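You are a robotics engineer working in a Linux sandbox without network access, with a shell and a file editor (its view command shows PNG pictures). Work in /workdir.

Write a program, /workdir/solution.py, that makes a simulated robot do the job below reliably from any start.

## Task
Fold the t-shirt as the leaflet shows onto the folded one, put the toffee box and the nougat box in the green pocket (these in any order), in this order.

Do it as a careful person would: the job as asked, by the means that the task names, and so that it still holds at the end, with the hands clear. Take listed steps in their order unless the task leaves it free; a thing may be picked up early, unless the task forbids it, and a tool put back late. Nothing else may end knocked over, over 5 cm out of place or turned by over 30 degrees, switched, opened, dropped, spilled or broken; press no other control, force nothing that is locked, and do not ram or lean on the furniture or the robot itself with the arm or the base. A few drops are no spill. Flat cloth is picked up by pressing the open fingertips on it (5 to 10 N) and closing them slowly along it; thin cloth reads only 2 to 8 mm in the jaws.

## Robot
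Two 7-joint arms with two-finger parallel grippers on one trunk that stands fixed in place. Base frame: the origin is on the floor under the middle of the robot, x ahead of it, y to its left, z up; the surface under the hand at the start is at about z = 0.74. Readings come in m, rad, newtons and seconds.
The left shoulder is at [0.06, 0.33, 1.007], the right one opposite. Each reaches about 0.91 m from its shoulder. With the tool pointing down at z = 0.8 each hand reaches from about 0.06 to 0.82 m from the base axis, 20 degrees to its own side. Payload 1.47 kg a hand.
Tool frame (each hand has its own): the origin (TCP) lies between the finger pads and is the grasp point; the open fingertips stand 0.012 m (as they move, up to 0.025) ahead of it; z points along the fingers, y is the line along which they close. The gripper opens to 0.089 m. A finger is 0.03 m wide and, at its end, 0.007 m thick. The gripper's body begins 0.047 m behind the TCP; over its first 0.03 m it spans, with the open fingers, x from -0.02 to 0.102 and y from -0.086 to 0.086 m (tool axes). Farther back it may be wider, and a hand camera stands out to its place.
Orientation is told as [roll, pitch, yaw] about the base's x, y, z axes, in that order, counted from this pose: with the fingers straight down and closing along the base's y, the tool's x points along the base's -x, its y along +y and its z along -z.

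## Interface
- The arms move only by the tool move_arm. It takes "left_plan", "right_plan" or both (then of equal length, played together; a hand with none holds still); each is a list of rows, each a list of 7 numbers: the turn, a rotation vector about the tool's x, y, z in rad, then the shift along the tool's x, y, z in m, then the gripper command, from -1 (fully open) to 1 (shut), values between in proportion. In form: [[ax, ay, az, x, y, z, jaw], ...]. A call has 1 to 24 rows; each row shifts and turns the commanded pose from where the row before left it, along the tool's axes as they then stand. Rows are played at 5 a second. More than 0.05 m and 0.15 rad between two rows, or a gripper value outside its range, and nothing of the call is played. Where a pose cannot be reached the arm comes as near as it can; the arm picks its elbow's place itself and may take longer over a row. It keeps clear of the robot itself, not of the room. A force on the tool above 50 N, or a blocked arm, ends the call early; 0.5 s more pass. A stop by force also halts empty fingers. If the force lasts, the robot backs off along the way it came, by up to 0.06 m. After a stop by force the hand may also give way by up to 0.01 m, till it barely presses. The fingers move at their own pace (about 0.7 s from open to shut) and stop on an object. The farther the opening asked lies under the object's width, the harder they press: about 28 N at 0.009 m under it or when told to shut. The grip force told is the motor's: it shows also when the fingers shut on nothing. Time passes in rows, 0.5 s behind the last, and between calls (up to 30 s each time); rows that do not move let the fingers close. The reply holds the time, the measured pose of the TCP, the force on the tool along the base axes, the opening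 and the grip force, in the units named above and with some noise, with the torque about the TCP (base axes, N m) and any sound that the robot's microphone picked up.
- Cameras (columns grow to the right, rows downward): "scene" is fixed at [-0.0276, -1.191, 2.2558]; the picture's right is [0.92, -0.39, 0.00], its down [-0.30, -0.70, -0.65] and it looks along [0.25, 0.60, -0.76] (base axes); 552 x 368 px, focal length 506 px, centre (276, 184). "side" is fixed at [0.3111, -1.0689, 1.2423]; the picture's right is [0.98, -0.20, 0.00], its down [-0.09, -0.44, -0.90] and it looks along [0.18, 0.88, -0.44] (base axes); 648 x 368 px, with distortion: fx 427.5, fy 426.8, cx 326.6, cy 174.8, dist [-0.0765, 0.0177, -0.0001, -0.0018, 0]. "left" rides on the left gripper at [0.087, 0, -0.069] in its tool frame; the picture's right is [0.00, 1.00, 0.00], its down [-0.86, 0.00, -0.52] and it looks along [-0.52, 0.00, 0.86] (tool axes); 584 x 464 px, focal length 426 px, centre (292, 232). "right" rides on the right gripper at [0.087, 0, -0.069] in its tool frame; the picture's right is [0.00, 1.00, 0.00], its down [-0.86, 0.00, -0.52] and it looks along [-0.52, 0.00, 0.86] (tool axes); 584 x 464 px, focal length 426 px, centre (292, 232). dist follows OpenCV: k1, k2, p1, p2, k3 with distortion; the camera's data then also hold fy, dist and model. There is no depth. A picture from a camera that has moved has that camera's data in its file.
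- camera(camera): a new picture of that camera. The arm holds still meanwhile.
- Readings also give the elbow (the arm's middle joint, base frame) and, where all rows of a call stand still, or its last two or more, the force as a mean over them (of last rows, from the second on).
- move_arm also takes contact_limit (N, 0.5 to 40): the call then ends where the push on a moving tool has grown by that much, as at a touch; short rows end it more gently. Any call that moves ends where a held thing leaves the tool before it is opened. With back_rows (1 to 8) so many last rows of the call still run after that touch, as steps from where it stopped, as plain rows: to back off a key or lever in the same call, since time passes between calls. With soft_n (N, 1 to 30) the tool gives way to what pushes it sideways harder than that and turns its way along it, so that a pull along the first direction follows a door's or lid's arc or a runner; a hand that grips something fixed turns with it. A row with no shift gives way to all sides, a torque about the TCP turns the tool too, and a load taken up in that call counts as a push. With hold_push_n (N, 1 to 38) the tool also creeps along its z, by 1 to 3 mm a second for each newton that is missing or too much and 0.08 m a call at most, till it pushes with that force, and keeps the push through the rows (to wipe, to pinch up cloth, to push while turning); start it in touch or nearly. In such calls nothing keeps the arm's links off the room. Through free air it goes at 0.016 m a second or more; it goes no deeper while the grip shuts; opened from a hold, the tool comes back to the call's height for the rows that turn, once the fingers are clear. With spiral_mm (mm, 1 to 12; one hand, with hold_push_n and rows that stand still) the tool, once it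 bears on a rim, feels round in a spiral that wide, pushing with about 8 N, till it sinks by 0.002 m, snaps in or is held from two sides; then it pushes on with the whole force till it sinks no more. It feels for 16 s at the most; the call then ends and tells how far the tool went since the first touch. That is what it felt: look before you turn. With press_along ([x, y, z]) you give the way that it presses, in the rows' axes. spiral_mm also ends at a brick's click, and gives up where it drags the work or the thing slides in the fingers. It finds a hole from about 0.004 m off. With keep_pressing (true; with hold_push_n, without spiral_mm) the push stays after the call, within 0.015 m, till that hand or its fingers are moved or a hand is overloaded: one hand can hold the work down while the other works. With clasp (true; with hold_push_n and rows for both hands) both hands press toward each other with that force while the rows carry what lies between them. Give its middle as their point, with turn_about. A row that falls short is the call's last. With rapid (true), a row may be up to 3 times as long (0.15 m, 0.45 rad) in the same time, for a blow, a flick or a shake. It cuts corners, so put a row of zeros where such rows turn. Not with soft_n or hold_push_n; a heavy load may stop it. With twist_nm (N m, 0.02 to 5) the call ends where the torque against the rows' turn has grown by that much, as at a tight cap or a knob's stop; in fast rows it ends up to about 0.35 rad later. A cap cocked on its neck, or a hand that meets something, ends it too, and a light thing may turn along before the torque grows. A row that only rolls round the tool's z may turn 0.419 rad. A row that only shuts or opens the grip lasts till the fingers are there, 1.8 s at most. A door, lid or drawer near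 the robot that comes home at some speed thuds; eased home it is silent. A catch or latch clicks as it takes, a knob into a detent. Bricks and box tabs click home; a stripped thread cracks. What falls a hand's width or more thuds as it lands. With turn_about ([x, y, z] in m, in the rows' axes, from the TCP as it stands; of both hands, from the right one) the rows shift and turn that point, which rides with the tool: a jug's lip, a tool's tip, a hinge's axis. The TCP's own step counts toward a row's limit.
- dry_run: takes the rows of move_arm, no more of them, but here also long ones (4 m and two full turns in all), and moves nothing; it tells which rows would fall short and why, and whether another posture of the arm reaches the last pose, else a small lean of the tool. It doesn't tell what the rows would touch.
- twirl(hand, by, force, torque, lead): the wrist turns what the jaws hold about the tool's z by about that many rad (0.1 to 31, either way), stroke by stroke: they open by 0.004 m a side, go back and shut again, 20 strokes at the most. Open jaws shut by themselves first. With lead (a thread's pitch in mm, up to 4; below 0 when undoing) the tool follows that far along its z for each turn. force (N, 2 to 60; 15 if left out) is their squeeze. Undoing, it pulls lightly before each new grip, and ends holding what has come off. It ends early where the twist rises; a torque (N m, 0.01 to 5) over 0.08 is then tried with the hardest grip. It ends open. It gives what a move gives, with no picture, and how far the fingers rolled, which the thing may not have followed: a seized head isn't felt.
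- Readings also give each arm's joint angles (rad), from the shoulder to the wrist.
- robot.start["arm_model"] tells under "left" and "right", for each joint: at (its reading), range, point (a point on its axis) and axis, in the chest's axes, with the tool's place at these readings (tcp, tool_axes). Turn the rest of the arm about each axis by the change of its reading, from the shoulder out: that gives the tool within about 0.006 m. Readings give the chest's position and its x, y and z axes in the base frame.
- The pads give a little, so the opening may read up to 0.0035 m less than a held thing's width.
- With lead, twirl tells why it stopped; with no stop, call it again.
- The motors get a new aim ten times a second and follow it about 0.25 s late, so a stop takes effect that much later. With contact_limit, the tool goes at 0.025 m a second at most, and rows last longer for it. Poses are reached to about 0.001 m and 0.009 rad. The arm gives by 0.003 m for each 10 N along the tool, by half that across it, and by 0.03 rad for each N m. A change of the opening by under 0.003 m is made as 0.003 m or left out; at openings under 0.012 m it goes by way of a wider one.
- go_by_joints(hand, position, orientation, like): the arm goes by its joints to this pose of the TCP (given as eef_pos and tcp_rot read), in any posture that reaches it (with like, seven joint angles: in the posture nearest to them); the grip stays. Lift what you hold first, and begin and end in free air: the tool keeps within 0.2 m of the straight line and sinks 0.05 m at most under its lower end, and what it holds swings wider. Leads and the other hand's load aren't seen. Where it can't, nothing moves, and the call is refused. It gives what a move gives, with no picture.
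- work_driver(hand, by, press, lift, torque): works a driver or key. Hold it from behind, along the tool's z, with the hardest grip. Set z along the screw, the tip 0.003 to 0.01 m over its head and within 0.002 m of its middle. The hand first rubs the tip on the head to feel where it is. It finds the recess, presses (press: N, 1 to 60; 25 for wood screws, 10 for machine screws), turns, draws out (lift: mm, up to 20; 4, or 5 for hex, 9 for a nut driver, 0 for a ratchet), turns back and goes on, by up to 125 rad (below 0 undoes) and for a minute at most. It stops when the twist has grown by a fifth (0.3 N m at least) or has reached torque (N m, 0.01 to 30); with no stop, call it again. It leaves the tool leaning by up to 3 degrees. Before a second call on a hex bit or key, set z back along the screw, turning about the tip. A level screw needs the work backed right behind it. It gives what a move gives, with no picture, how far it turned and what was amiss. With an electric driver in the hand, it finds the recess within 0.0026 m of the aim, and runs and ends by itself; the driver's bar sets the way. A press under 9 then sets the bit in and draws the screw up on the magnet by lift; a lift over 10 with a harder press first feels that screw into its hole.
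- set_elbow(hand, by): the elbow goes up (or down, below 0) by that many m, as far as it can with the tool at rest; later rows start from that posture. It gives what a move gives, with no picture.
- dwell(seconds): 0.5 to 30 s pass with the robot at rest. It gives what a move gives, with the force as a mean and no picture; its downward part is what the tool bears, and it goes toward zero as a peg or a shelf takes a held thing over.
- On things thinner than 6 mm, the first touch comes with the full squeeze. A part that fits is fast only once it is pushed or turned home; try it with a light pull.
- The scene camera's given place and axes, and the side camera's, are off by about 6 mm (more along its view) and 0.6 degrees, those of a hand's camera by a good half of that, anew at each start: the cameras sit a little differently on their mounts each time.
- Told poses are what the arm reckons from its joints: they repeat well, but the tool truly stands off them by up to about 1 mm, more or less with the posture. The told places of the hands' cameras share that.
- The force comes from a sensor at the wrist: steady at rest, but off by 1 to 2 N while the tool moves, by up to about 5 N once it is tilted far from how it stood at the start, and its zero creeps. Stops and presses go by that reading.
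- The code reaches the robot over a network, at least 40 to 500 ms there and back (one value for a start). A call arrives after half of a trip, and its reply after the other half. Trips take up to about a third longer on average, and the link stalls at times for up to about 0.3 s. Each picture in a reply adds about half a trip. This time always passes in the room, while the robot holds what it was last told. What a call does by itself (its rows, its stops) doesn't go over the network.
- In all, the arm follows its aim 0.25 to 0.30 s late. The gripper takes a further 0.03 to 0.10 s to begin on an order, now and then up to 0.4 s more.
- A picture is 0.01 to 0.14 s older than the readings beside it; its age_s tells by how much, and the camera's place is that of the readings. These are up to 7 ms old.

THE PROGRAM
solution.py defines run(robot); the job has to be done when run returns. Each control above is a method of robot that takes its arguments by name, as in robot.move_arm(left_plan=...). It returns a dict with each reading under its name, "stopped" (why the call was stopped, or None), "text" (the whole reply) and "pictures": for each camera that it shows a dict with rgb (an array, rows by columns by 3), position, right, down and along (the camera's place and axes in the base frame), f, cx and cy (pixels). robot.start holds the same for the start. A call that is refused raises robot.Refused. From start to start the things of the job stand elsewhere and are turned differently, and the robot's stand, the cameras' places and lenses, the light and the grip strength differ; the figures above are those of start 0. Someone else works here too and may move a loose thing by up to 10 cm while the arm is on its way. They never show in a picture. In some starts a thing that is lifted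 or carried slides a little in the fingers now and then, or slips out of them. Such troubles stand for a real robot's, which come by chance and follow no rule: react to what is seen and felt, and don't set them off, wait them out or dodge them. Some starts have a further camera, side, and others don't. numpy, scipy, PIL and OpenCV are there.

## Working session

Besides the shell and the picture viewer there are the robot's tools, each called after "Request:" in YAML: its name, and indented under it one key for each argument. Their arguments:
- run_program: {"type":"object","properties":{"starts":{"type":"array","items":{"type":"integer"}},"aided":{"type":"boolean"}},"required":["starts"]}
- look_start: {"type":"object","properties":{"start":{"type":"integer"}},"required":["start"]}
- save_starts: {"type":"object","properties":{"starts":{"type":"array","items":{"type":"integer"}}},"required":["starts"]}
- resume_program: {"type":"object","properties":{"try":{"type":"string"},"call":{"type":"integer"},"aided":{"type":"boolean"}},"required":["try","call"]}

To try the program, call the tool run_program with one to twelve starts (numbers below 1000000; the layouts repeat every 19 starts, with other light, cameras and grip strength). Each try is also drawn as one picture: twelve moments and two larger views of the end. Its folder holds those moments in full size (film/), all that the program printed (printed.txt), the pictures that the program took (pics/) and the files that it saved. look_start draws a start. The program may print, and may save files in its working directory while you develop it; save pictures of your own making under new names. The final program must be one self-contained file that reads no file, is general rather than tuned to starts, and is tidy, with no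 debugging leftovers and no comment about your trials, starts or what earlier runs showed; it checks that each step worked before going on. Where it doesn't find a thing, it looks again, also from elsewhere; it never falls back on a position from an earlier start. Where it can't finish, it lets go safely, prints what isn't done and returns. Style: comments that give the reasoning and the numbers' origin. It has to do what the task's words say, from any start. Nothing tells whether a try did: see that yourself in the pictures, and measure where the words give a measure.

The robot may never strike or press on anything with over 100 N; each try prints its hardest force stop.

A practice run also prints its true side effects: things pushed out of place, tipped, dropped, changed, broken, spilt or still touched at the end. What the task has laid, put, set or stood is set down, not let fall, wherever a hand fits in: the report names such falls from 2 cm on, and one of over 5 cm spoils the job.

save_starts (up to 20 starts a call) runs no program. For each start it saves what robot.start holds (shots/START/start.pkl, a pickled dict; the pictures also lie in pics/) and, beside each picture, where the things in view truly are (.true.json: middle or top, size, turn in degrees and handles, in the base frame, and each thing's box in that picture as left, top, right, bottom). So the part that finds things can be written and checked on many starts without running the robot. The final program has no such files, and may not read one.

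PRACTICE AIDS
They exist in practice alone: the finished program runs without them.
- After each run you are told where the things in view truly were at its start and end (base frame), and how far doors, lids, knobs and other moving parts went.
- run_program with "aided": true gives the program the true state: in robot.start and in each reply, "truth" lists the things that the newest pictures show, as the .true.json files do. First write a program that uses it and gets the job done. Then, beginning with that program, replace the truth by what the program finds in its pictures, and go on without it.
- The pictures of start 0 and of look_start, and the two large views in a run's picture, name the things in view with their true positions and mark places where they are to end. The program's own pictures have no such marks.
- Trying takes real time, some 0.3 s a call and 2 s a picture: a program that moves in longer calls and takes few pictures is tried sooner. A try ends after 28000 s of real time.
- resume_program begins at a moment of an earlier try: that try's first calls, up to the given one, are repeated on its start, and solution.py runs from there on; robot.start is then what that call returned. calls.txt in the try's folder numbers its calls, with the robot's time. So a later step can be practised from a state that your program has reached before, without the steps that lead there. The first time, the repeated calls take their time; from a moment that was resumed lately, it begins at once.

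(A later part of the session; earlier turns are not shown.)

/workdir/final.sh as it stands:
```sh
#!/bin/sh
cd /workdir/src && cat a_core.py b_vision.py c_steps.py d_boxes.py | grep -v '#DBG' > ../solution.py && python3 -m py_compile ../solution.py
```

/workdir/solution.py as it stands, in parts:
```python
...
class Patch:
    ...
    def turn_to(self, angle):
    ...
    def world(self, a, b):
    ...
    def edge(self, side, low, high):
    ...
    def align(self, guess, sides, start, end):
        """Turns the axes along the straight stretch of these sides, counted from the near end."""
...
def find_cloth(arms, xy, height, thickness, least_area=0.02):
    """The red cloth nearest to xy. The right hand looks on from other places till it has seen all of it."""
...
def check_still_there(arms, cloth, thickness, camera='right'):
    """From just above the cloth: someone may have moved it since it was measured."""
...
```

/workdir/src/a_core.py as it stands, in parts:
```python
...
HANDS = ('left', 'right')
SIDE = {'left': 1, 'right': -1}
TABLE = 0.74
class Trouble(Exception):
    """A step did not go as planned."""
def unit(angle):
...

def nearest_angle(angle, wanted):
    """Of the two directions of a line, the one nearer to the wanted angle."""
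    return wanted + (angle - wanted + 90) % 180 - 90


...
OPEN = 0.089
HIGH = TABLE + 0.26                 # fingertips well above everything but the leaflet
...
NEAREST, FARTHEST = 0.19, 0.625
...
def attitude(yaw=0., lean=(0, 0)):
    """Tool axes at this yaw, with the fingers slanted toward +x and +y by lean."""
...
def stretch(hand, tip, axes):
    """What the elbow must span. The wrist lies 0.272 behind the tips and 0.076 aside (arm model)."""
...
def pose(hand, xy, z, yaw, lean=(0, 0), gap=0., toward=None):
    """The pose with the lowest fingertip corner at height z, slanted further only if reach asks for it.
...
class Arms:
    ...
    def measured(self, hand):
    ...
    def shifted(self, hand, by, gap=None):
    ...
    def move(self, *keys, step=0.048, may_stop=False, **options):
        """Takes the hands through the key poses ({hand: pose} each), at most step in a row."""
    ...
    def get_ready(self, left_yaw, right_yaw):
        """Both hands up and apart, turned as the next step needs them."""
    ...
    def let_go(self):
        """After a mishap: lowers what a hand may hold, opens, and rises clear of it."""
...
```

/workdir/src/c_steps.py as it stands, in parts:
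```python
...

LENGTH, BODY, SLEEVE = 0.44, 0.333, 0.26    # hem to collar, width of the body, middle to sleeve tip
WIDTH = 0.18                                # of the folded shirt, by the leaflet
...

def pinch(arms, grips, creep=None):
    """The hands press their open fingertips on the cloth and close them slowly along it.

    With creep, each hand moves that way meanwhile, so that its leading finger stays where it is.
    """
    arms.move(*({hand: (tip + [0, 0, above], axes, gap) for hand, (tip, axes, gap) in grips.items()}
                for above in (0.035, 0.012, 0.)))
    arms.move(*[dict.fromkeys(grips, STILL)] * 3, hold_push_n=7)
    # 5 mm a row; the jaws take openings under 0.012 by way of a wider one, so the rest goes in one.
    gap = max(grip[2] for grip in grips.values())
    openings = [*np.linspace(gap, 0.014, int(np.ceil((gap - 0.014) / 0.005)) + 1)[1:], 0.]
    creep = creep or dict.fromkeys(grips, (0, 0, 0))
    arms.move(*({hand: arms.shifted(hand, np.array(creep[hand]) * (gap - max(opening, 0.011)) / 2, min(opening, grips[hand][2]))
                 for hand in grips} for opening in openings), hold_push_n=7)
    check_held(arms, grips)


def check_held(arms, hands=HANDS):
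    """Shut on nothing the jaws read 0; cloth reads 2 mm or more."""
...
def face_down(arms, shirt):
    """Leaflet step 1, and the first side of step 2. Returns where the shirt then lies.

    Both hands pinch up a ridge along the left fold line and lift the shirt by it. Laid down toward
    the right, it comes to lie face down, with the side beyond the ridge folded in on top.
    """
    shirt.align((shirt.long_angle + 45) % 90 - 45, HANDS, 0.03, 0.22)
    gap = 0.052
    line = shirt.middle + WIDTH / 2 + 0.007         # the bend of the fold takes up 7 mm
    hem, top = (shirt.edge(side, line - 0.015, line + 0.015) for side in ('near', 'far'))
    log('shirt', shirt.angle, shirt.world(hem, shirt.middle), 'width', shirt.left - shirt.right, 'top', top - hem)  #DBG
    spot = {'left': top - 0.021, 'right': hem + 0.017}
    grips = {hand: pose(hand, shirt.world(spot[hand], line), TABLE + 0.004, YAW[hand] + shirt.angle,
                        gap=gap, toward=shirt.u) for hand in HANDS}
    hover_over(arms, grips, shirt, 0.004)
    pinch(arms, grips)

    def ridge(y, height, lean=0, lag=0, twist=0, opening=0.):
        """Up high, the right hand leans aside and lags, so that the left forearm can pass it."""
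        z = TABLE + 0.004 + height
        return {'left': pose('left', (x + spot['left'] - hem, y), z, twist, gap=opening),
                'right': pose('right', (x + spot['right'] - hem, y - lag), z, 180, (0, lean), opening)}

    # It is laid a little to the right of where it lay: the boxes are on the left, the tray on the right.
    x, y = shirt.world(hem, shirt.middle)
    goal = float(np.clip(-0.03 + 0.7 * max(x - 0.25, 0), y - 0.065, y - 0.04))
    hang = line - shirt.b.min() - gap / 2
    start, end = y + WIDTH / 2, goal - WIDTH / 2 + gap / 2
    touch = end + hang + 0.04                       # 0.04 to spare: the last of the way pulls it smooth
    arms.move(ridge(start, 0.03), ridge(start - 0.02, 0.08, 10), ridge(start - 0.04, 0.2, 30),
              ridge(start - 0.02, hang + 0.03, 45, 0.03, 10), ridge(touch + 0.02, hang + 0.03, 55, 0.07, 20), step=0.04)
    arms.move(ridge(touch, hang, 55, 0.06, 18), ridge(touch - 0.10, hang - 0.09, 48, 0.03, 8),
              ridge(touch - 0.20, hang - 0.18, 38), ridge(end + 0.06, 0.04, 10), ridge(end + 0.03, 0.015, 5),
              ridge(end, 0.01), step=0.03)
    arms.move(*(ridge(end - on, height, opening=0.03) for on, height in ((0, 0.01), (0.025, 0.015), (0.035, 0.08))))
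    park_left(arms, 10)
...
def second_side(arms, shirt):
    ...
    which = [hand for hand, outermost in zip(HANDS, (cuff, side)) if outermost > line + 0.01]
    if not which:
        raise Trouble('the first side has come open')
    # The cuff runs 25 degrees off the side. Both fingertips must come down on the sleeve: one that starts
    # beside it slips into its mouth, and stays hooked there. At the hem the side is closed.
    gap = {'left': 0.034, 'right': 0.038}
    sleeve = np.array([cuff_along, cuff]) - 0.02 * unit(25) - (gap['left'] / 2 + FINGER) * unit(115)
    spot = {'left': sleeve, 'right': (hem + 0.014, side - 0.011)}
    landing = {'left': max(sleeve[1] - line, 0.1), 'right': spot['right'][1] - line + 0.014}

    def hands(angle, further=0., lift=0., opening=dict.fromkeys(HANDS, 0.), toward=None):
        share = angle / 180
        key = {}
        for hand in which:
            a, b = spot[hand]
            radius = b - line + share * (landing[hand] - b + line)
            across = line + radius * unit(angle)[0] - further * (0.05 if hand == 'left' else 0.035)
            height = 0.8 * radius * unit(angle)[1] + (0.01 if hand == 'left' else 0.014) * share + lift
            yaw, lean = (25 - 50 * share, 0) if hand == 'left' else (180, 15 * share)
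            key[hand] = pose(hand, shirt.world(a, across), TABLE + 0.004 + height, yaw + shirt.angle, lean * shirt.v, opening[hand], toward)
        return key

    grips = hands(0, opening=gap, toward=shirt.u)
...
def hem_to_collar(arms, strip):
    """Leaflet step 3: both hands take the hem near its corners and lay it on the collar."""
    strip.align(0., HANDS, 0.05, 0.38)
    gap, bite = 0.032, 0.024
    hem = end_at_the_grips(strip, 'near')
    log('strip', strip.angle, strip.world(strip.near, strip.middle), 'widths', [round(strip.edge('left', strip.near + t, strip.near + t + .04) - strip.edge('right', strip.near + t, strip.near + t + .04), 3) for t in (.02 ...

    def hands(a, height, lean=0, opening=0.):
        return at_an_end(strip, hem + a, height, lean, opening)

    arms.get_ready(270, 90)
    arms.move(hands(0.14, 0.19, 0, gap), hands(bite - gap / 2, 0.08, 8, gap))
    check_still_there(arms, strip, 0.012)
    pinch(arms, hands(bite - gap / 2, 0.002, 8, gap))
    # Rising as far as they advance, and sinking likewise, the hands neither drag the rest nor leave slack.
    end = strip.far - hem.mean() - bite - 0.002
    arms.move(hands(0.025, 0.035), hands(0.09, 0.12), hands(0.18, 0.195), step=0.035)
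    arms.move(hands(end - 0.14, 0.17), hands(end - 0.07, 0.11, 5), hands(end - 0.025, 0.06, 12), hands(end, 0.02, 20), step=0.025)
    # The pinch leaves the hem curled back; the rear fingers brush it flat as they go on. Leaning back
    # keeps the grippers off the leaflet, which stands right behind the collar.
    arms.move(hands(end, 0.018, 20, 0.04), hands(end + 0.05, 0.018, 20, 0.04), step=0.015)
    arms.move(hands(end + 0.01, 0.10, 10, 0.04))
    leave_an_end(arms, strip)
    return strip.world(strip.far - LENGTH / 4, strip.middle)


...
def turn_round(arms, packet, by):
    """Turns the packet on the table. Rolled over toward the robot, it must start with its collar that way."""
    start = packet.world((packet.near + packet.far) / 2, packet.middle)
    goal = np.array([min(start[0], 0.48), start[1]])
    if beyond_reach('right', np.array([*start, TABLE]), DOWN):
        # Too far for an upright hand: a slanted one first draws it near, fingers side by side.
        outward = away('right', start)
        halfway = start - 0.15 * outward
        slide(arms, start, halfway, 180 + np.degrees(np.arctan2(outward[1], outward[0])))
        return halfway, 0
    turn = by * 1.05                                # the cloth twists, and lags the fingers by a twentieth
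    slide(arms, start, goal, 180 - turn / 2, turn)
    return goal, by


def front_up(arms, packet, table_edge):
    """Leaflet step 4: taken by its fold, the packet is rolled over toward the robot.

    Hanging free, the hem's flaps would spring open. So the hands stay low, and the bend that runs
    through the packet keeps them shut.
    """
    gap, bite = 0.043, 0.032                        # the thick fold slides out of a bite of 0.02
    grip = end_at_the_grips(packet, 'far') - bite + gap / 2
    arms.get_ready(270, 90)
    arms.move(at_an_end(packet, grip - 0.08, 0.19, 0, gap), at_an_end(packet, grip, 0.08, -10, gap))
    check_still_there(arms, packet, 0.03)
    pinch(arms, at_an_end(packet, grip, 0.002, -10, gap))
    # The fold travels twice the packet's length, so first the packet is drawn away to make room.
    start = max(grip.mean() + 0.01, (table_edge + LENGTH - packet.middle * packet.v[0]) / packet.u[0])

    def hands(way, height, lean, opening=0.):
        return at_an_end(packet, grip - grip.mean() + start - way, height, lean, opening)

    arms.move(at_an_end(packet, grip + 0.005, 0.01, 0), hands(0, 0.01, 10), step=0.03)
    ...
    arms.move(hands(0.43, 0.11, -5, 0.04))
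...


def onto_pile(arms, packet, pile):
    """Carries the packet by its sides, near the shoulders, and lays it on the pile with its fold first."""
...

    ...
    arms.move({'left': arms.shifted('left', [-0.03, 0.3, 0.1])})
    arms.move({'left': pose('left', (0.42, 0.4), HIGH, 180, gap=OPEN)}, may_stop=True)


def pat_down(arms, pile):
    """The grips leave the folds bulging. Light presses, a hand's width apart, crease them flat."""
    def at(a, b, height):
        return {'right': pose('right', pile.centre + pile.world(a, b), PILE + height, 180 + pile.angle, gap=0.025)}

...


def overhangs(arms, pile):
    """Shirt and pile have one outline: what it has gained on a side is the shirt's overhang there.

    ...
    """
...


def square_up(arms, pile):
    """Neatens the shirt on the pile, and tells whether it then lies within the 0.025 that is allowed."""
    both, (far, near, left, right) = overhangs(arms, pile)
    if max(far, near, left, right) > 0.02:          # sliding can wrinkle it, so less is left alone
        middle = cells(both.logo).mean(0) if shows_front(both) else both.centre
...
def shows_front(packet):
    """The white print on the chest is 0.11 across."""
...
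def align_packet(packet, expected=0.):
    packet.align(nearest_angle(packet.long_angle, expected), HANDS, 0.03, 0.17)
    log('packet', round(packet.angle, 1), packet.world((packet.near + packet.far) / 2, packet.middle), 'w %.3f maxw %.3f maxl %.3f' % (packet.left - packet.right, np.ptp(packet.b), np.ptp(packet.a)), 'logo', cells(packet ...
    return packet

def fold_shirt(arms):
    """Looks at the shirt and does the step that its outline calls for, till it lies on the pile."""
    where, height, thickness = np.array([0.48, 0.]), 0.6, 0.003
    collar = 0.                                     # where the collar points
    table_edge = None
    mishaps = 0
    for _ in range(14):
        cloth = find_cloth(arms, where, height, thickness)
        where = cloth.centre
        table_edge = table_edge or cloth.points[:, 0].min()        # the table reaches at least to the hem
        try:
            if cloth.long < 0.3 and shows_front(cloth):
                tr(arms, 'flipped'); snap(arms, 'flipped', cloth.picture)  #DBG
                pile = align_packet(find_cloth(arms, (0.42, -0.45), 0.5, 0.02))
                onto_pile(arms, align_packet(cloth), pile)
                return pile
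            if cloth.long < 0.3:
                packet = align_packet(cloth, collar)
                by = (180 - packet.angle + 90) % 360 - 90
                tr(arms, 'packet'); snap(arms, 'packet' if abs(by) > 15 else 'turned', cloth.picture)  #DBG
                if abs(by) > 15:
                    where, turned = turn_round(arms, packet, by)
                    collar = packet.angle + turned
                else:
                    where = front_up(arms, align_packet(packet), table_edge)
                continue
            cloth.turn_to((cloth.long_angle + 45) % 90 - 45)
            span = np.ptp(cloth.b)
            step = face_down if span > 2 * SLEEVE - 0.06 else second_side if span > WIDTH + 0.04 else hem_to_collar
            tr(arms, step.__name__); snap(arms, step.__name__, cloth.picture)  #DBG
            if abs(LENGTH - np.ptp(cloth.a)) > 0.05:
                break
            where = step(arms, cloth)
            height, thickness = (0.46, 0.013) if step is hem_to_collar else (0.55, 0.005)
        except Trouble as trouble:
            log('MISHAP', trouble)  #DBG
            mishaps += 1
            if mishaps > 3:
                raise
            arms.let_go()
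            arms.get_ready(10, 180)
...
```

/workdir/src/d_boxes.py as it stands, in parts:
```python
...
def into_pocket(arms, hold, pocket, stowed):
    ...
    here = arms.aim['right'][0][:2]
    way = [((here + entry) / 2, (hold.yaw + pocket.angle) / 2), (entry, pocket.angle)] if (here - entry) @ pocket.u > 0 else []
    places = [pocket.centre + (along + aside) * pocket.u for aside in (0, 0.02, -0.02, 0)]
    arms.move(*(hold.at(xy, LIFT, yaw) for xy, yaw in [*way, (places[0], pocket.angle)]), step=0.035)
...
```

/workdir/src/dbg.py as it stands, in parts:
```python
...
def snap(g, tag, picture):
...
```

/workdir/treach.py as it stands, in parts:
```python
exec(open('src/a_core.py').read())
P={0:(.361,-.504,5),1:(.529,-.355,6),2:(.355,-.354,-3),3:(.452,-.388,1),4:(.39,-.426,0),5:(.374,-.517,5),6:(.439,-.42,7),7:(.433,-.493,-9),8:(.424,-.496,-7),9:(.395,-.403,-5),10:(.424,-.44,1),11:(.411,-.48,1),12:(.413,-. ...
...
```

```bash
cd /workdir && grep -E "^pat_down" runs/037_start2/log.txt | grep -i "stopped\|contact\|push" | awk '{print $7}' | tr '\n' ' '; python3 - <<'E'
p='src/c_steps.py'; s=open(p).read()
def rep(a,b):
    global s
    assert s.count(a)==1,(a,s.count(a)); s=s.replace(a,b)
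def between(a,b): return s[s.index(a):s.index(b)]
rep(between('LENGTH, BODY, SLEEVE','def pinch('),'''LENGTH, SPAN = 0.44, 0.52                   # the open shirt: hem to collar, and sleeve tip to sleeve tip
WIDTH = 0.18                                # of the folded shirt, by the leaflet
YAW = {'left': 0, 'right': 180}             # the fingers close along y, the cameras stand clear of each other
CORNER = 0.066                              # middle to a grip at an end: 0.03 wide fingers stay 0.009 inside
PILE = TABLE + 0.025                        # the top of the folded one, in the tray
STILL = (None, None, None)


''')
rep('''    arms.move(*[dict.fromkeys(grips, STILL)] * 3, hold_push_n=7)
''','''    arms.move(*[dict.fromkeys(grips, STILL)] * 3, hold_push_n=7)        # flat cloth wants 5 to 10 N
''')
rep('''    arms.move(*({hand: arms.shifted(hand, np.array(creep[hand]) * (gap - max(opening, 0.011)) / 2, min(opening, grips[hand][2]))
                 for hand in grips} for opening in openings), hold_push_n=7)
''','''    arms.move(*({hand: arms.shifted(hand, np.array(creep[hand]) * (gap - max(opening, 0.011)) / 2,
                                    min(opening, grips[hand][2])) for hand in grips}
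                for opening in openings), hold_push_n=7)
''')
rep('''    gap = 0.052
''','''    gap = 0.052                                     # a ridge half as high fills the pads, and takes both layers
''')
rep('''    spot = {'left': top - 0.021, 'right': hem + 0.017}
''','''    spot = {'left': top - 0.021, 'right': hem + 0.017}      # whole fingers on the cloth, at the line's ends
''')
rep('''    # It is laid a little to the right of where it lay: the boxes are on the left, the tray on the right.
''','''    # It is laid a little to the right of where it lay: the boxes are on the left, the tray on the right.
    # The farther ahead it is, the less far to the right the left arm reaches.
''')
rep('''    hang = line - shirt.b.min() - gap / 2
''','''    hang = line - shirt.b.min() - gap / 2           # the far sleeve hangs this far below the hands
''')
rep('''            key[hand] = pose(hand, shirt.world(a, across), TABLE + 0.004 + height, yaw + shirt.angle, lean * shirt.v, opening[hand], toward)
''','''            key[hand] = pose(hand, shirt.world(a, across), TABLE + 0.004 + height, yaw + shirt.angle,
                             lean * shirt.v, opening[hand], toward)
''')
rep('''    def hands(angle, further=0., lift=0., opening=dict.fromkeys(HANDS, 0.), toward=None):
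''','''    def hands(angle, further=0., lift=0., opening=dict.fromkeys(HANDS, 0.), toward=None):
        """On an arc about the fold line, flattened by a fifth so that it doesn't lift the rest."""
''')
rep('''    landing = {'left': max(sleeve[1] - line, 0.1), 'right': spot['right'][1] - line + 0.014}
''','''    # Each lands as far inside the line as it lay outside; a doubled-back sleeve reaches farther than it seems.
    landing = {'left': max(sleeve[1] - line, 0.1), 'right': spot['right'][1] - line + 0.014}
''')
rep('''    gap, bite = 0.032, 0.024
''','''    gap, bite = 0.032, 0.024                        # the bite lies under the inner finger; the outer is on the table
''')
rep('''    # Rising as far as they advance, and sinking likewise, the hands neither drag the rest nor leave slack.
    end = strip.far - hem.mean() - bite - 0.002
''','''    # The hem goes right up to the collar's tips, since turning the packet over draws it back by 0.02.
    end = strip.far - hem.mean() - bite - 0.002
    # Rising as far as they advance, and sinking likewise, the hands neither drag the rest nor leave slack.
''')
rep('''    arms.move(hands(end - 0.14, 0.17), hands(end - 0.07, 0.11, 5), hands(end - 0.025, 0.06, 12), hands(end, 0.02, 20), step=0.025)
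''','''    arms.move(hands(end - 0.14, 0.17), hands(end - 0.07, 0.11, 5), hands(end - 0.025, 0.06, 12),
              hands(end, 0.02, 20), step=0.025)
''')
rep('''    goal = np.array([min(start[0], 0.48), start[1]])
''','''    goal = np.array([min(start[0], 0.48), start[1]])        # there its corners swing clear of the leaflet
''')
rep("# the thick fold slides out of a bite of 0.02","# deeper than at the hem: the fold is thick and round")
rep(between('def onto_pile(','def overhangs('),'''class SideGrip:
    """Both hands at the packet's sides, a third of the way down from the collar, where its two halves overlap."""

    def __init__(self, packet):
        self.packet = packet
        self.along = packet.far - 0.072
        self.hang = self.along - packet.near                                # what hangs below the hands
        self.past_middle = self.along - (packet.near + packet.far) / 2
        self.edges = {hand: packet.edge(hand, self.along - 0.015, self.along + 0.015) - packet.middle for hand in HANDS}
        self.inset = None                                                   # from the edges to the shut fingers

    def at(self, place, along, z, lean, inset, gap=0., shift=0., hands=HANDS):
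        """The key pose over a place (the packet's own, or the pile), the hands leaning inward by (left, right)."""
        leans = dict(zip(HANDS, np.broadcast_to(lean, 2)))
        return {hand: (np.array([*(place.world(along, place.middle + self.edges[hand] - SIDE[hand] * inset) + shift), z]),
                       attitude(180 + place.angle, -SIDE[hand] * leans[hand] * place.v), gap) for hand in hands}


def take_by_the_sides(arms, packet):
    """The inner fingers pin the packet; the outer ones, slanted down to the table, scoop up both its halves."""
    grip = SideGrip(packet)
    gap, bite, lean = 0.056, 0.046, 19              # the slant puts the inner finger 0.018 higher, on the packet
    cos, sin = unit(lean)
    low = TABLE + 0.004 + gap / 2 * sin
    arms.get_ready(180, 180)
    arms.move(grip.at(packet, grip.along, 0.95, lean, -0.06, gap),
              grip.at(packet, grip.along, low + 0.08, lean, bite - gap / 2, gap))
    check_still_there(arms, packet, 0.03)
    pinch(arms, grip.at(packet, grip.along, low, lean, bite - gap / 2, gap),
          {hand: [*(-SIDE[hand] * cos * packet.v), -sin / 2] for hand in HANDS})
    insets = [SIDE[hand] * (packet.middle + grip.edges[hand] - arms.measured(hand)[0][:2] @ packet.v) for hand in HANDS]
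    grip.inset = np.mean(insets) - 0.002            # a little tension between the hands
    return grip


def onto_pile(arms, grip, pile):
    """Carries the packet over, hanging, and lays it on the pile with its fold first."""
    packet, hang, inset = grip.packet, grip.hang, grip.inset
    end = (pile.near + pile.far) / 2 + grip.past_middle
    # The left arm reaches over the tray only with a flat hand. If 50 degrees won't do, the packet is laid
    # short, and the right hand draws it the rest of the way, along the line through its middle.
    draw = grip.past_middle * pile.u + (grip.edges['right'] + inset) * pile.v
    draw /= np.linalg.norm(draw)
    choices = [((slant, 45), -short * draw) for short in np.arange(0, 0.1, 0.005) for slant in (35, 40, 45, 50)]
    lean, shift = min(choices, key=lambda choice: max(FARTHEST - 0.01, stretch(
        'left', *grip.at(pile, end, PILE + 0.025, choice[0], inset, shift=choice[1])['left'][:2])))
    log('lay', round(inset, 3), lean, shift)  #DBG

    def over(back, height):
        return grip.at(pile, end - back, PILE + height, lean, inset, shift=shift)

    arms.move(grip.at(packet, grip.along - 0.005, TABLE + 0.04, 30, inset),
              grip.at(packet, grip.along - 0.01, TABLE + hang + 0.05, lean, inset), step=0.03)
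    check_held(arms)
    arms.move(over(hang - 0.04, hang + 0.025), step=0.03)
    check_held(arms)
    arms.move(over(hang - 0.045, hang - 0.015), over(0.04, 0.07), over(0.012, 0.04), over(0, 0.024), step=0.02)
    for hand, aside in (('left', shift), ('right', -0.1 * shift)):          # drawn cloth springs back by a tenth
        # Opened, the lower finger slips out from under the edge, and stays above the tray's rim.
        way = ((0.024, inset, 0.), (0.024, inset, 0.026), (0.024, inset, 0.026), (0.032, -0.02, 0.026))
        arms.move(*(grip.at(pile, end, PILE + height, lean, inward, gap, aside, [hand]) for height, inward, gap in way),
                  step=0.012)
        arms.move(grip.at(pile, end, PILE + 0.1, lean, -0.04, 0.026, aside, [hand]))
    arms.move({'left': arms.shifted('left', [-0.03, 0.3, 0.1])})


def pat_down(arms, pile):
    """The grips leave the folds bulging; light presses crease them flat. Returns the thickness that they feel."""
    def at(a, b, height):
        return {'right': pose('right', pile.centre + pile.world(a, b), PILE + height, 180 + pile.angle, gap=0.025)}

    felt = []
    arms.move(at(0, 0, 0.12))
    for a in (-0.085, -0.035, 0.015, 0.06):         # from the fold to the collar, the fingers' spots side by side
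        for b in (0, 0.06, -0.06):
            arms.move(at(a, b, 0.06), at(a, b, 0.035), may_stop=True)
            arms.move(at(a, b, 0), step=0.01, contact_limit=4, may_stop=True)
            felt.append(arms.measured('right')[0][2] - at(a, b, 0)['right'][0][2])
            arms.move(at(a, b, 0.06), may_stop=True)
    arms.move(at(0, 0, 0.12), may_stop=True)
    log('felt', np.array(felt))  #DBG
    return np.median(felt)


''')
rep('''    pat_down(arms, pile)
    both, sides = overhangs(arms, pile)
    return shows_front(both) and max(sides) < 0.025
''','''    if pat_down(arms, pile) < 0.004:                # the two look alike, but pressed, a folded shirt is 0.01 thick
        raise Trouble('the shirt is not on the pile')
    both, sides = overhangs(arms, pile)
    return shows_front(both) and max(sides) < 0.025
''')
rep('''    packet.align(nearest_angle(packet.long_angle, expected), HANDS, 0.03, 0.17)
''','''    """Turns a folded shirt's axes along it, the way nearest to the expected one."""
    lengthwise = packet.long - packet.short > 0.015                         # else either side may be the long one
    packet.align(nearest_angle(packet.long_angle, expected, 180 if lengthwise else 90), HANDS, 0.03, 0.17)
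''')
rep("shirt.align((shirt.long_angle + 45) % 90 - 45, HANDS, 0.03, 0.22)","shirt.align(nearest_angle(shirt.long_angle, 0, 90), HANDS, 0.03, 0.22)         # by the sides below the sleeves")
rep(s[s.index('def fold_shirt('):],'''def fold_shirt(arms):
    """Looks at the shirt and does the step that its outline calls for, till it lies on the pile. Returns the pile."""
    where, height, thickness = np.array([0.48, 0.]), 0.6, 0.003            # the first look: the middle of the table
    collar = 0.                                     # where the collar points
    table_edge = pile = None
    mishaps = 0
    for _ in range(14):
        cloth = find_cloth(arms, where, height, thickness)
        where = cloth.centre
        table_edge = table_edge or cloth.points[:, 0].min()                 # the table reaches at least to the hem
        try:
            if cloth.long > 0.3:
                cloth.turn_to(nearest_angle(cloth.long_angle, 0, 90))
                if abs(np.ptp(cloth.a) - LENGTH) > 0.05:
                    break
                span = np.ptp(cloth.b)
                step = face_down if span > SPAN - 0.06 else second_side if span > WIDTH + 0.04 else hem_to_collar
                tr(arms, step.__name__); snap(arms, step.__name__, cloth.picture)  #DBG
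                where = step(arms, cloth)
                height, thickness = (0.46, 0.013) if step is hem_to_collar else (0.55, 0.005)
            elif shows_front(cloth):
                tr(arms, 'flipped'); snap(arms, 'flipped', cloth.picture)  #DBG
                pile = align_packet(find_cloth(arms, (0.42, -0.45), 0.5, 0.02))     # looked for on the right
                onto_pile(arms, take_by_the_sides(arms, align_packet(cloth)), pile)
                return pile
            else:
                packet = align_packet(cloth, collar)
                by = (180 - packet.angle + 90) % 360 - 90                   # till the collar points at the robot
                tr(arms, 'packet'); snap(arms, 'packet' if abs(by) > 15 else 'turned', cloth.picture)  #DBG
                if abs(by) > 15:
                    where, turned = turn_round(arms, packet, by)
                    collar = packet.angle + turned
                else:
                    where = front_up(arms, align_packet(packet), table_edge)
        except Trouble:
            log('MISHAP', sys.exc_info()[1])  #DBG
            mishaps += 1
            if mishaps > 3:
                raise
            arrived = pile and np.linalg.norm(arms.aim['right'][0][:2] - pile.centre) < 0.15
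            arms.let_go()
            arms.get_ready(10, 180)
            if arrived:
                return pile
    raise Trouble('the shirt lies in a shape that no step of the leaflet starts from')
''')
rep('''    both, (far, near, left, right) = overhangs(arms, pile)
''','''    arms.move({'left': pose('left', (0.42, 0.4), HIGH, 180, gap=OPEN)}, may_stop=True)
    both, (far, near, left, right) = overhangs(arms, pile)
''')
open(p,'w').write(s)
p='src/a_core.py'; s=open(p).read()
rep('''def nearest_angle(angle, wanted):
    """Of the two directions of a line, the one nearer to the wanted angle."""
    return wanted + (angle - wanted + 90) % 180 - 90
''','''def nearest_angle(angle, wanted, period=180):
    """Of the directions of a line (or, with period 90, of a rectangle's sides), the one nearest to the wanted angle."""
    return wanted + (angle - wanted + period / 2) % period - period / 2
''')
open(p,'w').write(s)
p='src/d_boxes.py'; s=open(p).read()
rep('''    way = [((here + entry) / 2, (hold.yaw + pocket.angle) / 2), (entry, pocket.angle)] if (here - entry) @ pocket.u > 0 else []
''','''    way = []
    if (here - entry) @ pocket.u > 0:
        way = [((here + entry) / 2, (hold.yaw + pocket.angle) / 2), (entry, pocket.angle)]
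''')
open(p,'w').write(s)
E
./final.sh; awk 'length>125{print FILENAME": "FNR": "length}' solution.py; grep -n "BODY\|SLEEVE\|log(\|sys\.\|truth" solution.py
```

```text
-0.351 -0.29 -0.411 -0.352 -0.293 -0.413 -0.355 -0.294 -0.415 -0.356 -0.297 -0.417 
```

```bash
cd /workdir && sed -i "s/# there its corners swing clear of the leaflet/# in easy reach, its corners clear of the leaflet/; s/# drawn cloth springs back by a tenth/# the cloth trails the hand by a tenth/" src/c_steps.py && ./final.sh && mkdir -p old/r044 && cp src/*.py solution.py old/r044/ && python3 -c "
print([ (n,n%19) for n in [19*k+l for k,l in zip([53,67,71,89,97,101,113,127,131,149,151,163],[0,1,2,3,5,7,8,12,13,15,17,18])]])"
```

```text
[(1007, 0), (1274, 1), (1351, 2), (1694, 3), (1848, 5), (1926, 7), (2155, 8), (2425, 12), (2502, 13), (2846, 15), (2886, 17), (3115, 18)]
```

Request:
run_program:
  starts: [1007,1274,1351,1694,1848,1926,2155,2425,2502,2846,2886,3115]

```text
start 1007: the program ran to its end; ended at 395 s after 209 calls; force stops 0; side effects: none; picture: runs/044_start1007/film.png
truly, at the start (base frame, m): red t-shirt middle [0.451, -0.03, 0.742], its own corners (two of the hem, then the upper outer ends) [[0.219, 0.137, 0.742], [0.22, -0.196, 0.742], [0.566, -0.282, 0.743], [0.566, 0.223, 0.743]], the middle of its top edge [0.654, -0.03, 0.742], 100% lying open; toffee box middle [0.327, 0.28, 0.751], turned 23.0 degrees; green pocket top [0.54, -0.488, 0.744], turned -84.0 degrees; nougat box middle [0.463, 0.385, 0.75], turned 177.0 degrees; gift tray middle [0.399, -0.501, 0.754], turned -84.0 degrees; folded red t-shirt middle [0.361, -0.504, 0.754], turned -85.0 degrees; folding leaflet middle [0.763, -0.41, 0.873], turned -88.0 degrees
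truly, at the end (base frame, m): red t-shirt middle [0.349, -0.505, 0.776], its own corners (two of the hem, then the upper outer ends) [[0.45, -0.464, 0.766], [0.459, -0.539, 0.769], [0.349, -0.45, 0.773], [0.383, -0.556, 0.787]], the middle of its top edge [0.458, -0.494, 0.766], 27% lying open; toffee box middle [0.544, -0.545, 0.755], turned -84.0 degrees; green pocket top [0.539, -0.487, 0.744], turned -84.0 degrees; nougat box middle [0.532, -0.439, 0.754], turned 96.0 degrees; gift tray middle [0.399, -0.501, 0.754], turned -84.0 degrees; folded red t-shirt middle [0.361, -0.505, 0.754], turned -85.0 degrees; folding leaflet middle [0.763, -0.41, 0.873], turned -88.0 degrees

start 1274: the program ran to its end; ended at 443 s after 215 calls; force stops 0; side effects: none; picture: runs/044_start1274/film.png
truly, at the start (base frame, m): red t-shirt middle [0.601, 0.12, 0.742], its own corners (two of the hem, then the upper outer ends) [[0.369, 0.287, 0.742], [0.37, -0.046, 0.742], [0.716, -0.132, 0.743], [0.716, 0.373, 0.743]], the middle of its top edge [0.804, 0.12, 0.742], 100% lying open; toffee box middle [0.58, 0.372, 0.751], turned -148.0 degrees; green pocket top [0.708, -0.336, 0.744], turned -84.0 degrees; nougat box middle [0.741, 0.452, 0.75], turned 68.0 degrees; folded red t-shirt middle [0.529, -0.355, 0.754], turned -84.0 degrees; gift tray middle [0.567, -0.351, 0.754], turned -84.0 degrees
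truly, at the end (base frame, m): red t-shirt middle [0.512, -0.355, 0.776], its own corners (two of the hem, then the upper outer ends) [[0.603, -0.32, 0.768], [0.61, -0.372, 0.769], [0.539, -0.318, 0.775], [0.546, -0.413, 0.779]], the middle of its top edge [0.63, -0.337, 0.766], 28% lying open; toffee box middle [0.713, -0.395, 0.755], turned 96.0 degrees; green pocket top [0.708, -0.336, 0.744], turned -84.0 degrees; nougat box middle [0.7, -0.288, 0.754], turned -83.0 degrees; gift tray middle [0.567, -0.352, 0.754], turned -84.0 degrees; folded red t-shirt middle [0.53, -0.356, 0.754], turned -84.0 degrees; folding leaflet middle [0.903, -0.329, 0.873], turned -90.0 degrees

start 1351: the program ran to its end; ended at 486 s after 212 calls; force stops 0; side effects: none; picture: runs/044_start1351/film.png
truly, at the start (base frame, m): red t-shirt middle [0.425, 0.097, 0.742], its own corners (two of the hem, then the upper outer ends) [[0.195, 0.266, 0.742], [0.192, -0.067, 0.742], [0.537, -0.157, 0.743], [0.542, 0.348, 0.743]], the middle of its top edge [0.628, 0.095, 0.742], 100% lying open; toffee box middle [0.385, 0.421, 0.751], turned 1.0 degrees; green pocket top [0.534, -0.364, 0.744], turned -93.0 degrees; nougat box middle [0.572, 0.394, 0.75], turned 129.0 degrees; gift tray middle [0.393, -0.356, 0.754], turned -93.0 degrees; folded red t-shirt middle [0.355, -0.354, 0.754], turned -93.0 degrees; folding leaflet middle [0.745, -0.305, 0.873], turned -86.0 degrees
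truly, at the end (base frame, m): red t-shirt middle [0.343, -0.349, 0.777], its own corners (two of the hem, then the upper outer ends) [[0.453, -0.312, 0.767], [0.414, -0.397, 0.766], [0.355, -0.315, 0.772], [0.371, -0.402, 0.787]], the middle of its top edge [0.451, -0.356, 0.766], 26% lying open; toffee box middle [0.53, -0.419, 0.755], turned -93.0 degrees; green pocket top [0.535, -0.363, 0.744], turned -93.0 degrees; nougat box middle [0.535, -0.312, 0.754], turned 87.0 degrees; gift tray middle [0.394, -0.357, 0.754], turned -93.0 degrees; folded red t-shirt middle [0.356, -0.354, 0.754], turned -93.0 degrees; folding leaflet middle [0.745, -0.305, 0.873], turned -86.0 degrees

start 1694: the program ran to its end; ended at 410 s after 200 calls; force stops 0; side effects: none; picture: runs/044_start1694/film.png
truly, at the start (base frame, m): red t-shirt middle [0.501, 0.07, 0.742], its own corners (two of the hem, then the upper outer ends) [[0.269, 0.237, 0.742], [0.27, -0.096, 0.742], [0.616, -0.182, 0.743], [0.616, 0.323, 0.743]], the middle of its top edge [0.704, 0.07, 0.742], 100% lying open; toffee box middle [0.464, 0.47, 0.751], turned -37.0 degrees; green pocket top [0.631, -0.384, 0.744], turned -89.0 degrees; nougat box middle [0.529, 0.359, 0.75], turned -178.0 degrees
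truly, at the end (base frame, m): red t-shirt middle [0.433, -0.388, 0.776], its own corners (two of the hem, then the upper outer ends) [[0.51, -0.363, 0.766], [0.532, -0.415, 0.77], [0.451, -0.322, 0.782], [0.462, -0.452, 0.78]], the middle of its top edge [0.551, -0.386, 0.766], 26% lying open; toffee box middle [0.626, -0.345, 0.755], turned -88.0 degrees; green pocket top [0.631, -0.385, 0.744], turned -89.0 degrees; nougat box middle [0.63, -0.451, 0.754], turned 91.0 degrees; gift tray middle [0.489, -0.388, 0.754], turned -89.0 degrees; folded red t-shirt middle [0.452, -0.389, 0.754], turned -89.0 degrees; folding leaflet middle [0.807, -0.383, 0.873], turned -92.0 degrees

start 1848: the program ran to its end; ended at 395 s after 190 calls; force stops 0; side effects: none; picture: runs/044_start1848/film.png
truly, at the start (base frame, m): red t-shirt middle [0.451, -0.08, 0.742], its own corners (two of the hem, then the upper outer ends) [[0.22, 0.087, 0.742], [0.22, -0.246, 0.742], [0.566, -0.332, 0.743], [0.566, 0.173, 0.743]], the middle of its top edge [0.654, -0.08, 0.742], 100% lying open; toffee box middle [0.287, 0.231, 0.751], turned -164.0 degrees; green pocket top [0.553, -0.501, 0.744], turned -85.0 degrees; nougat box middle [0.554, 0.21, 0.75], turned -5.0 degrees; gift tray middle [0.412, -0.514, 0.754], turned -85.0 degrees; folded red t-shirt middle [0.374, -0.517, 0.754], turned -85.0 degrees; folding leaflet middle [0.762, -0.542, 0.873], turned -86.0 degrees
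truly, at the end (base frame, m): red t-shirt middle [0.356, -0.517, 0.776], its own corners (two of the hem, then the upper outer ends) [[0.466, -0.477, 0.766], [0.442, -0.554, 0.766], [0.363, -0.478, 0.774], [0.393, -0.573, 0.791]], the middle of its top edge [0.468, -0.505, 0.766], 26% lying open; toffee box middle [0.547, -0.449, 0.755], turned 96.0 degrees; green pocket top [0.553, -0.502, 0.744], turned -85.0 degrees; nougat box middle [0.556, -0.56, 0.754], turned -84.0 degrees; gift tray middle [0.412, -0.514, 0.754], turned -85.0 degrees; folded red t-shirt middle [0.375, -0.517, 0.754], turned -85.0 degrees; folding leaflet middle [0.762, -0.542, 0.873], turned -86.0 degrees

start 1926: the program ran to its end; ended at 488 s after 200 calls; force stops 0; side effects: none; picture: runs/044_start1926/film.png
truly, at the start (base frame, m): red t-shirt middle [0.516, -0.004, 0.742], its own corners (two of the hem, then the upper outer ends) [[0.285, 0.164, 0.742], [0.284, -0.169, 0.742], [0.63, -0.257, 0.743], [0.632, 0.248, 0.743]], the middle of its top edge [0.719, -0.005, 0.742], 100% lying open; toffee box middle [0.4, 0.322, 0.751], turned -11.0 degrees; green pocket top [0.611, -0.52, 0.744], turned -98.0 degrees; nougat box middle [0.648, 0.279, 0.75], turned 157.0 degrees; folding leaflet middle [0.789, -0.455, 0.873], turned -90.0 degrees; gift tray middle [0.471, -0.499, 0.754], turned -98.0 degrees; folded red t-shirt middle [0.433, -0.493, 0.754], turned -99.0 degrees
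truly, at the end (base frame, m): red t-shirt middle [0.412, -0.49, 0.776], its own corners (two of the hem, then the upper outer ends) [[0.517, -0.461, 0.768], [0.518, -0.518, 0.769], [0.429, -0.44, 0.774], [0.436, -0.553, 0.781]], the middle of its top edge [0.526, -0.498, 0.766], 26% lying open; toffee box middle [0.602, -0.577, 0.755], turned -98.0 degrees; green pocket top [0.611, -0.519, 0.744], turned -98.0 degrees; nougat box middle [0.614, -0.473, 0.754], turned 82.0 degrees; gift tray middle [0.471, -0.499, 0.754], turned -98.0 degrees; folded red t-shirt middle [0.434, -0.493, 0.754], turned -98.0 degrees; folding leaflet middle [0.789, -0.455, 0.873], turned -90.0 degrees

start 2155: the program ran to its end; ended at 448 s after 199 calls; force stops 0; side effects: none; picture: runs/044_start2155/film.png
truly, at the start (base frame, m): red t-shirt middle [0.501, -0.08, 0.742], its own corners (two of the hem, then the upper outer ends) [[0.27, 0.087, 0.742], [0.27, -0.246, 0.742], [0.616, -0.332, 0.743], [0.616, 0.172, 0.743]], the middle of its top edge [0.704, -0.08, 0.742], 100% lying open; toffee box middle [0.46, 0.259, 0.751], turned 146.0 degrees; green pocket top [0.603, -0.517, 0.744], turned -96.0 degrees; nougat box middle [0.471, 0.164, 0.75], turned 0.0 degrees; folded red t-shirt middle [0.424, -0.496, 0.754], turned -97.0 degrees; gift tray middle [0.462, -0.501, 0.754], turned -96.0 degrees; folding leaflet middle [0.788, -0.53, 0.873], turned -95.0 degrees
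truly, at the end (base frame, m): red t-shirt middle [0.415, -0.492, 0.778], its own corners (two of the hem, then the upper outer ends) [[0.447, -0.457, 0.766], [0.498, -0.542, 0.766], [0.433, -0.456, 0.781], [0.437, -0.551, 0.779]], the middle of its top edge [0.519, -0.505, 0.766], 25% lying open; toffee box middle [0.61, -0.459, 0.755], turned 83.0 degrees; green pocket top [0.604, -0.518, 0.744], turned -97.0 degrees; nougat box middle [0.597, -0.572, 0.754], turned -96.0 degrees; gift tray middle [0.464, -0.501, 0.754], turned -97.0 degrees; folded red t-shirt middle [0.426, -0.497, 0.754], turned -97.0 degrees; folding leaflet middle [0.788, -0.53, 0.873], turned -95.0 degrees

start 2425: the program ran to its end; ended at 416 s after 203 calls; force stops 0; side effects: none; picture: runs/044_start2425/film.png
truly, at the start (base frame, m): red t-shirt middle [0.501, -0.08, 0.742], its own corners (two of the hem, then the upper outer ends) [[0.27, 0.087, 0.742], [0.27, -0.246, 0.742], [0.616, -0.332, 0.743], [0.616, 0.173, 0.743]], the middle of its top edge [0.704, -0.08, 0.742], 100% lying open; toffee box middle [0.547, 0.208, 0.751], turned 86.0 degrees; green pocket top [0.592, -0.516, 0.744], turned -84.0 degrees; nougat box middle [0.616, 0.3, 0.75], turned 22.0 degrees; folding leaflet middle [0.782, -0.491, 0.873], turned -94.0 degrees; gift tray middle [0.451, -0.531, 0.754], turned -84.0 degrees; folded red t-shirt middle [0.413, -0.534, 0.754], turned -84.0 degrees
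truly, at the end (base frame, m): red t-shirt middle [0.392, -0.534, 0.776], its own corners (two of the hem, then the upper outer ends) [[0.449, -0.493, 0.766], [0.476, -0.563, 0.766], [0.408, -0.478, 0.775], [0.436, -0.585, 0.783]], the middle of its top edge [0.504, -0.517, 0.766], 27% lying open; toffee box middle [0.594, -0.581, 0.755], turned -84.0 degrees; green pocket top [0.591, -0.515, 0.744], turned -84.0 degrees; nougat box middle [0.585, -0.48, 0.754], turned -84.0 degrees; gift tray middle [0.45, -0.531, 0.754], turned -84.0 degrees; folded red t-shirt middle [0.413, -0.534, 0.754], turned -84.0 degrees; folding leaflet middle [0.782, -0.491, 0.873], turned -94.0 degrees

start 2502: the program ran to its end; ended at 493 s after 224 calls; force stops 0; side effects: none; picture: runs/044_start2502/film.png
truly, at the start (base frame, m): red t-shirt middle [0.551, -0.03, 0.742], its own corners (two of the hem, then the upper outer ends) [[0.319, 0.137, 0.742], [0.32, -0.196, 0.742], [0.666, -0.282, 0.743], [0.666, 0.223, 0.743]], the middle of its top edge [0.754, -0.03, 0.742], 100% lying open; toffee box middle [0.403, 0.303, 0.751], turned -105.0 degrees; green pocket top [0.652, -0.517, 0.744], turned -105.0 degrees; nougat box middle [0.674, 0.319, 0.75], turned -43.0 degrees; folded red t-shirt middle [0.478, -0.471, 0.754], turned -105.0 degrees; gift tray middle [0.515, -0.481, 0.754], turned -105.0 degrees
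truly, at the end (base frame, m): red t-shirt middle [0.459, -0.469, 0.775], its own corners (two of the hem, then the upper outer ends) [[0.563, -0.446, 0.766], [0.553, -0.515, 0.77], [0.494, -0.416, 0.776], [0.479, -0.537, 0.78]], the middle of its top edge [0.577, -0.5, 0.766], 29% lying open; toffee box middle [0.632, -0.581, 0.755], turned 75.0 degrees; green pocket top [0.652, -0.517, 0.744], turned -104.0 degrees; nougat box middle [0.658, -0.483, 0.754], turned -105.0 degrees; gift tray middle [0.515, -0.481, 0.754], turned -104.0 degrees; folded red t-shirt middle [0.479, -0.471, 0.754], turned -105.0 degrees; folding leaflet middle [0.865, -0.456, 0.873], turned -89.0 degrees

start 2846: the program ran to its end; ended at 387 s after 192 calls; force stops 0; side effects: none; picture: runs/044_start2846/film.png
truly, at the start (base frame, m): red t-shirt middle [0.451, -0.08, 0.742], its own corners (two of the hem, then the upper outer ends) [[0.22, 0.087, 0.742], [0.22, -0.246, 0.742], [0.566, -0.332, 0.743], [0.566, 0.173, 0.743]], the middle of its top edge [0.654, -0.08, 0.742], 100% lying open; toffee box middle [0.43, 0.218, 0.751], turned -171.0 degrees; green pocket top [0.55, -0.513, 0.744], turned -95.0 degrees; nougat box middle [0.343, 0.15, 0.75], turned -100.0 degrees; folding leaflet middle [0.764, -0.446, 0.873], turned -86.0 degrees; gift tray middle [0.409, -0.5, 0.754], turned -95.0 degrees; folded red t-shirt middle [0.371, -0.495, 0.754], turned -96.0 degrees
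truly, at the end (base frame, m): red t-shirt middle [0.354, -0.487, 0.777], its own corners (two of the hem, then the upper outer ends) [[0.414, -0.439, 0.766], [0.451, -0.52, 0.766], [0.372, -0.426, 0.785], [0.378, -0.561, 0.781]], the middle of its top edge [0.468, -0.505, 0.767], 27% lying open; toffee box middle [0.543, -0.57, 0.755], turned 85.0 degrees; green pocket top [0.55, -0.511, 0.744], turned -95.0 degrees; nougat box middle [0.552, -0.466, 0.754], turned 84.0 degrees; gift tray middle [0.409, -0.499, 0.754], turned -95.0 degrees; folded red t-shirt middle [0.372, -0.496, 0.754], turned -95.0 degrees; folding leaflet middle [0.764, -0.446, 0.873], turned -86.0 degrees

start 2886: the program ran to its end; ended at 458 s after 205 calls; force stops 0; side effects: none; picture: runs/044_start2886/film.png
truly, at the start (base frame, m): red t-shirt middle [0.451, -0.03, 0.742], its own corners (two of the hem, then the upper outer ends) [[0.219, 0.137, 0.742], [0.22, -0.196, 0.742], [0.566, -0.282, 0.743], [0.566, 0.223, 0.743]], the middle of its top edge [0.654, -0.03, 0.742], 100% lying open; toffee box middle [0.477, 0.405, 0.751], turned 22.0 degrees; green pocket top [0.553, -0.496, 0.744], turned -104.0 degrees; nougat box middle [0.649, 0.198, 0.75], turned -126.0 degrees; folded red t-shirt middle [0.378, -0.453, 0.754], turned -104.0 degrees; gift tray middle [0.415, -0.463, 0.754], turned -104.0 degrees
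truly, at the end (base frame, m): red t-shirt middle [0.367, -0.451, 0.776], its own corners (two of the hem, then the upper outer ends) [[0.429, -0.43, 0.766], [0.443, -0.501, 0.766], [0.391, -0.396, 0.777], [0.386, -0.505, 0.779]], the middle of its top edge [0.473, -0.478, 0.767], 27% lying open; toffee box middle [0.538, -0.55, 0.755], turned -103.0 degrees; green pocket top [0.553, -0.495, 0.744], turned -103.0 degrees; nougat box middle [0.561, -0.441, 0.754], turned 77.0 degrees; gift tray middle [0.415, -0.463, 0.754], turned -103.0 degrees; folded red t-shirt middle [0.379, -0.454, 0.754], turned -103.0 degrees; folding leaflet middle [0.756, -0.475, 0.873], turned -86.0 degrees

start 3115: the program ran to its end; ended at 458 s after 248 calls; force stops 0; side effects: none; picture: runs/044_start3115/film.png
truly, at the start (base frame, m): red t-shirt middle [0.605, 0.106, 0.742], its own corners (two of the hem, then the upper outer ends) [[0.367, 0.264, 0.742], [0.38, -0.069, 0.742], [0.729, -0.141, 0.743], [0.71, 0.363, 0.743]], the middle of its top edge [0.808, 0.114, 0.742], 100% lying open; toffee box middle [0.58, 0.473, 0.751], turned -167.0 degrees; green pocket top [0.695, -0.339, 0.744], turned -89.0 degrees; nougat box middle [0.516, 0.333, 0.75], turned 28.0 degrees; folded red t-shirt middle [0.515, -0.343, 0.754], turned -89.0 degrees; gift tray middle [0.553, -0.342, 0.754], turned -89.0 degrees
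truly, at the end (base frame, m): red t-shirt middle [0.505, -0.345, 0.777], its own corners (two of the hem, then the upper outer ends) [[0.574, -0.309, 0.766], [0.573, -0.377, 0.766], [0.524, -0.292, 0.778], [0.536, -0.4, 0.786]], the middle of its top edge [0.613, -0.34, 0.766], 26% lying open; toffee box middle [0.692, -0.285, 0.755], turned 92.0 degrees; green pocket top [0.696, -0.339, 0.744], turned -89.0 degrees; nougat box middle [0.695, -0.398, 0.754], turned -89.0 degrees; gift tray middle [0.554, -0.342, 0.754], turned -89.0 degrees; folded red t-shirt middle [0.516, -0.342, 0.754], turned -89.0 degrees; folding leaflet middle [0.89, -0.376, 0.873], turned -100.0 degrees
```

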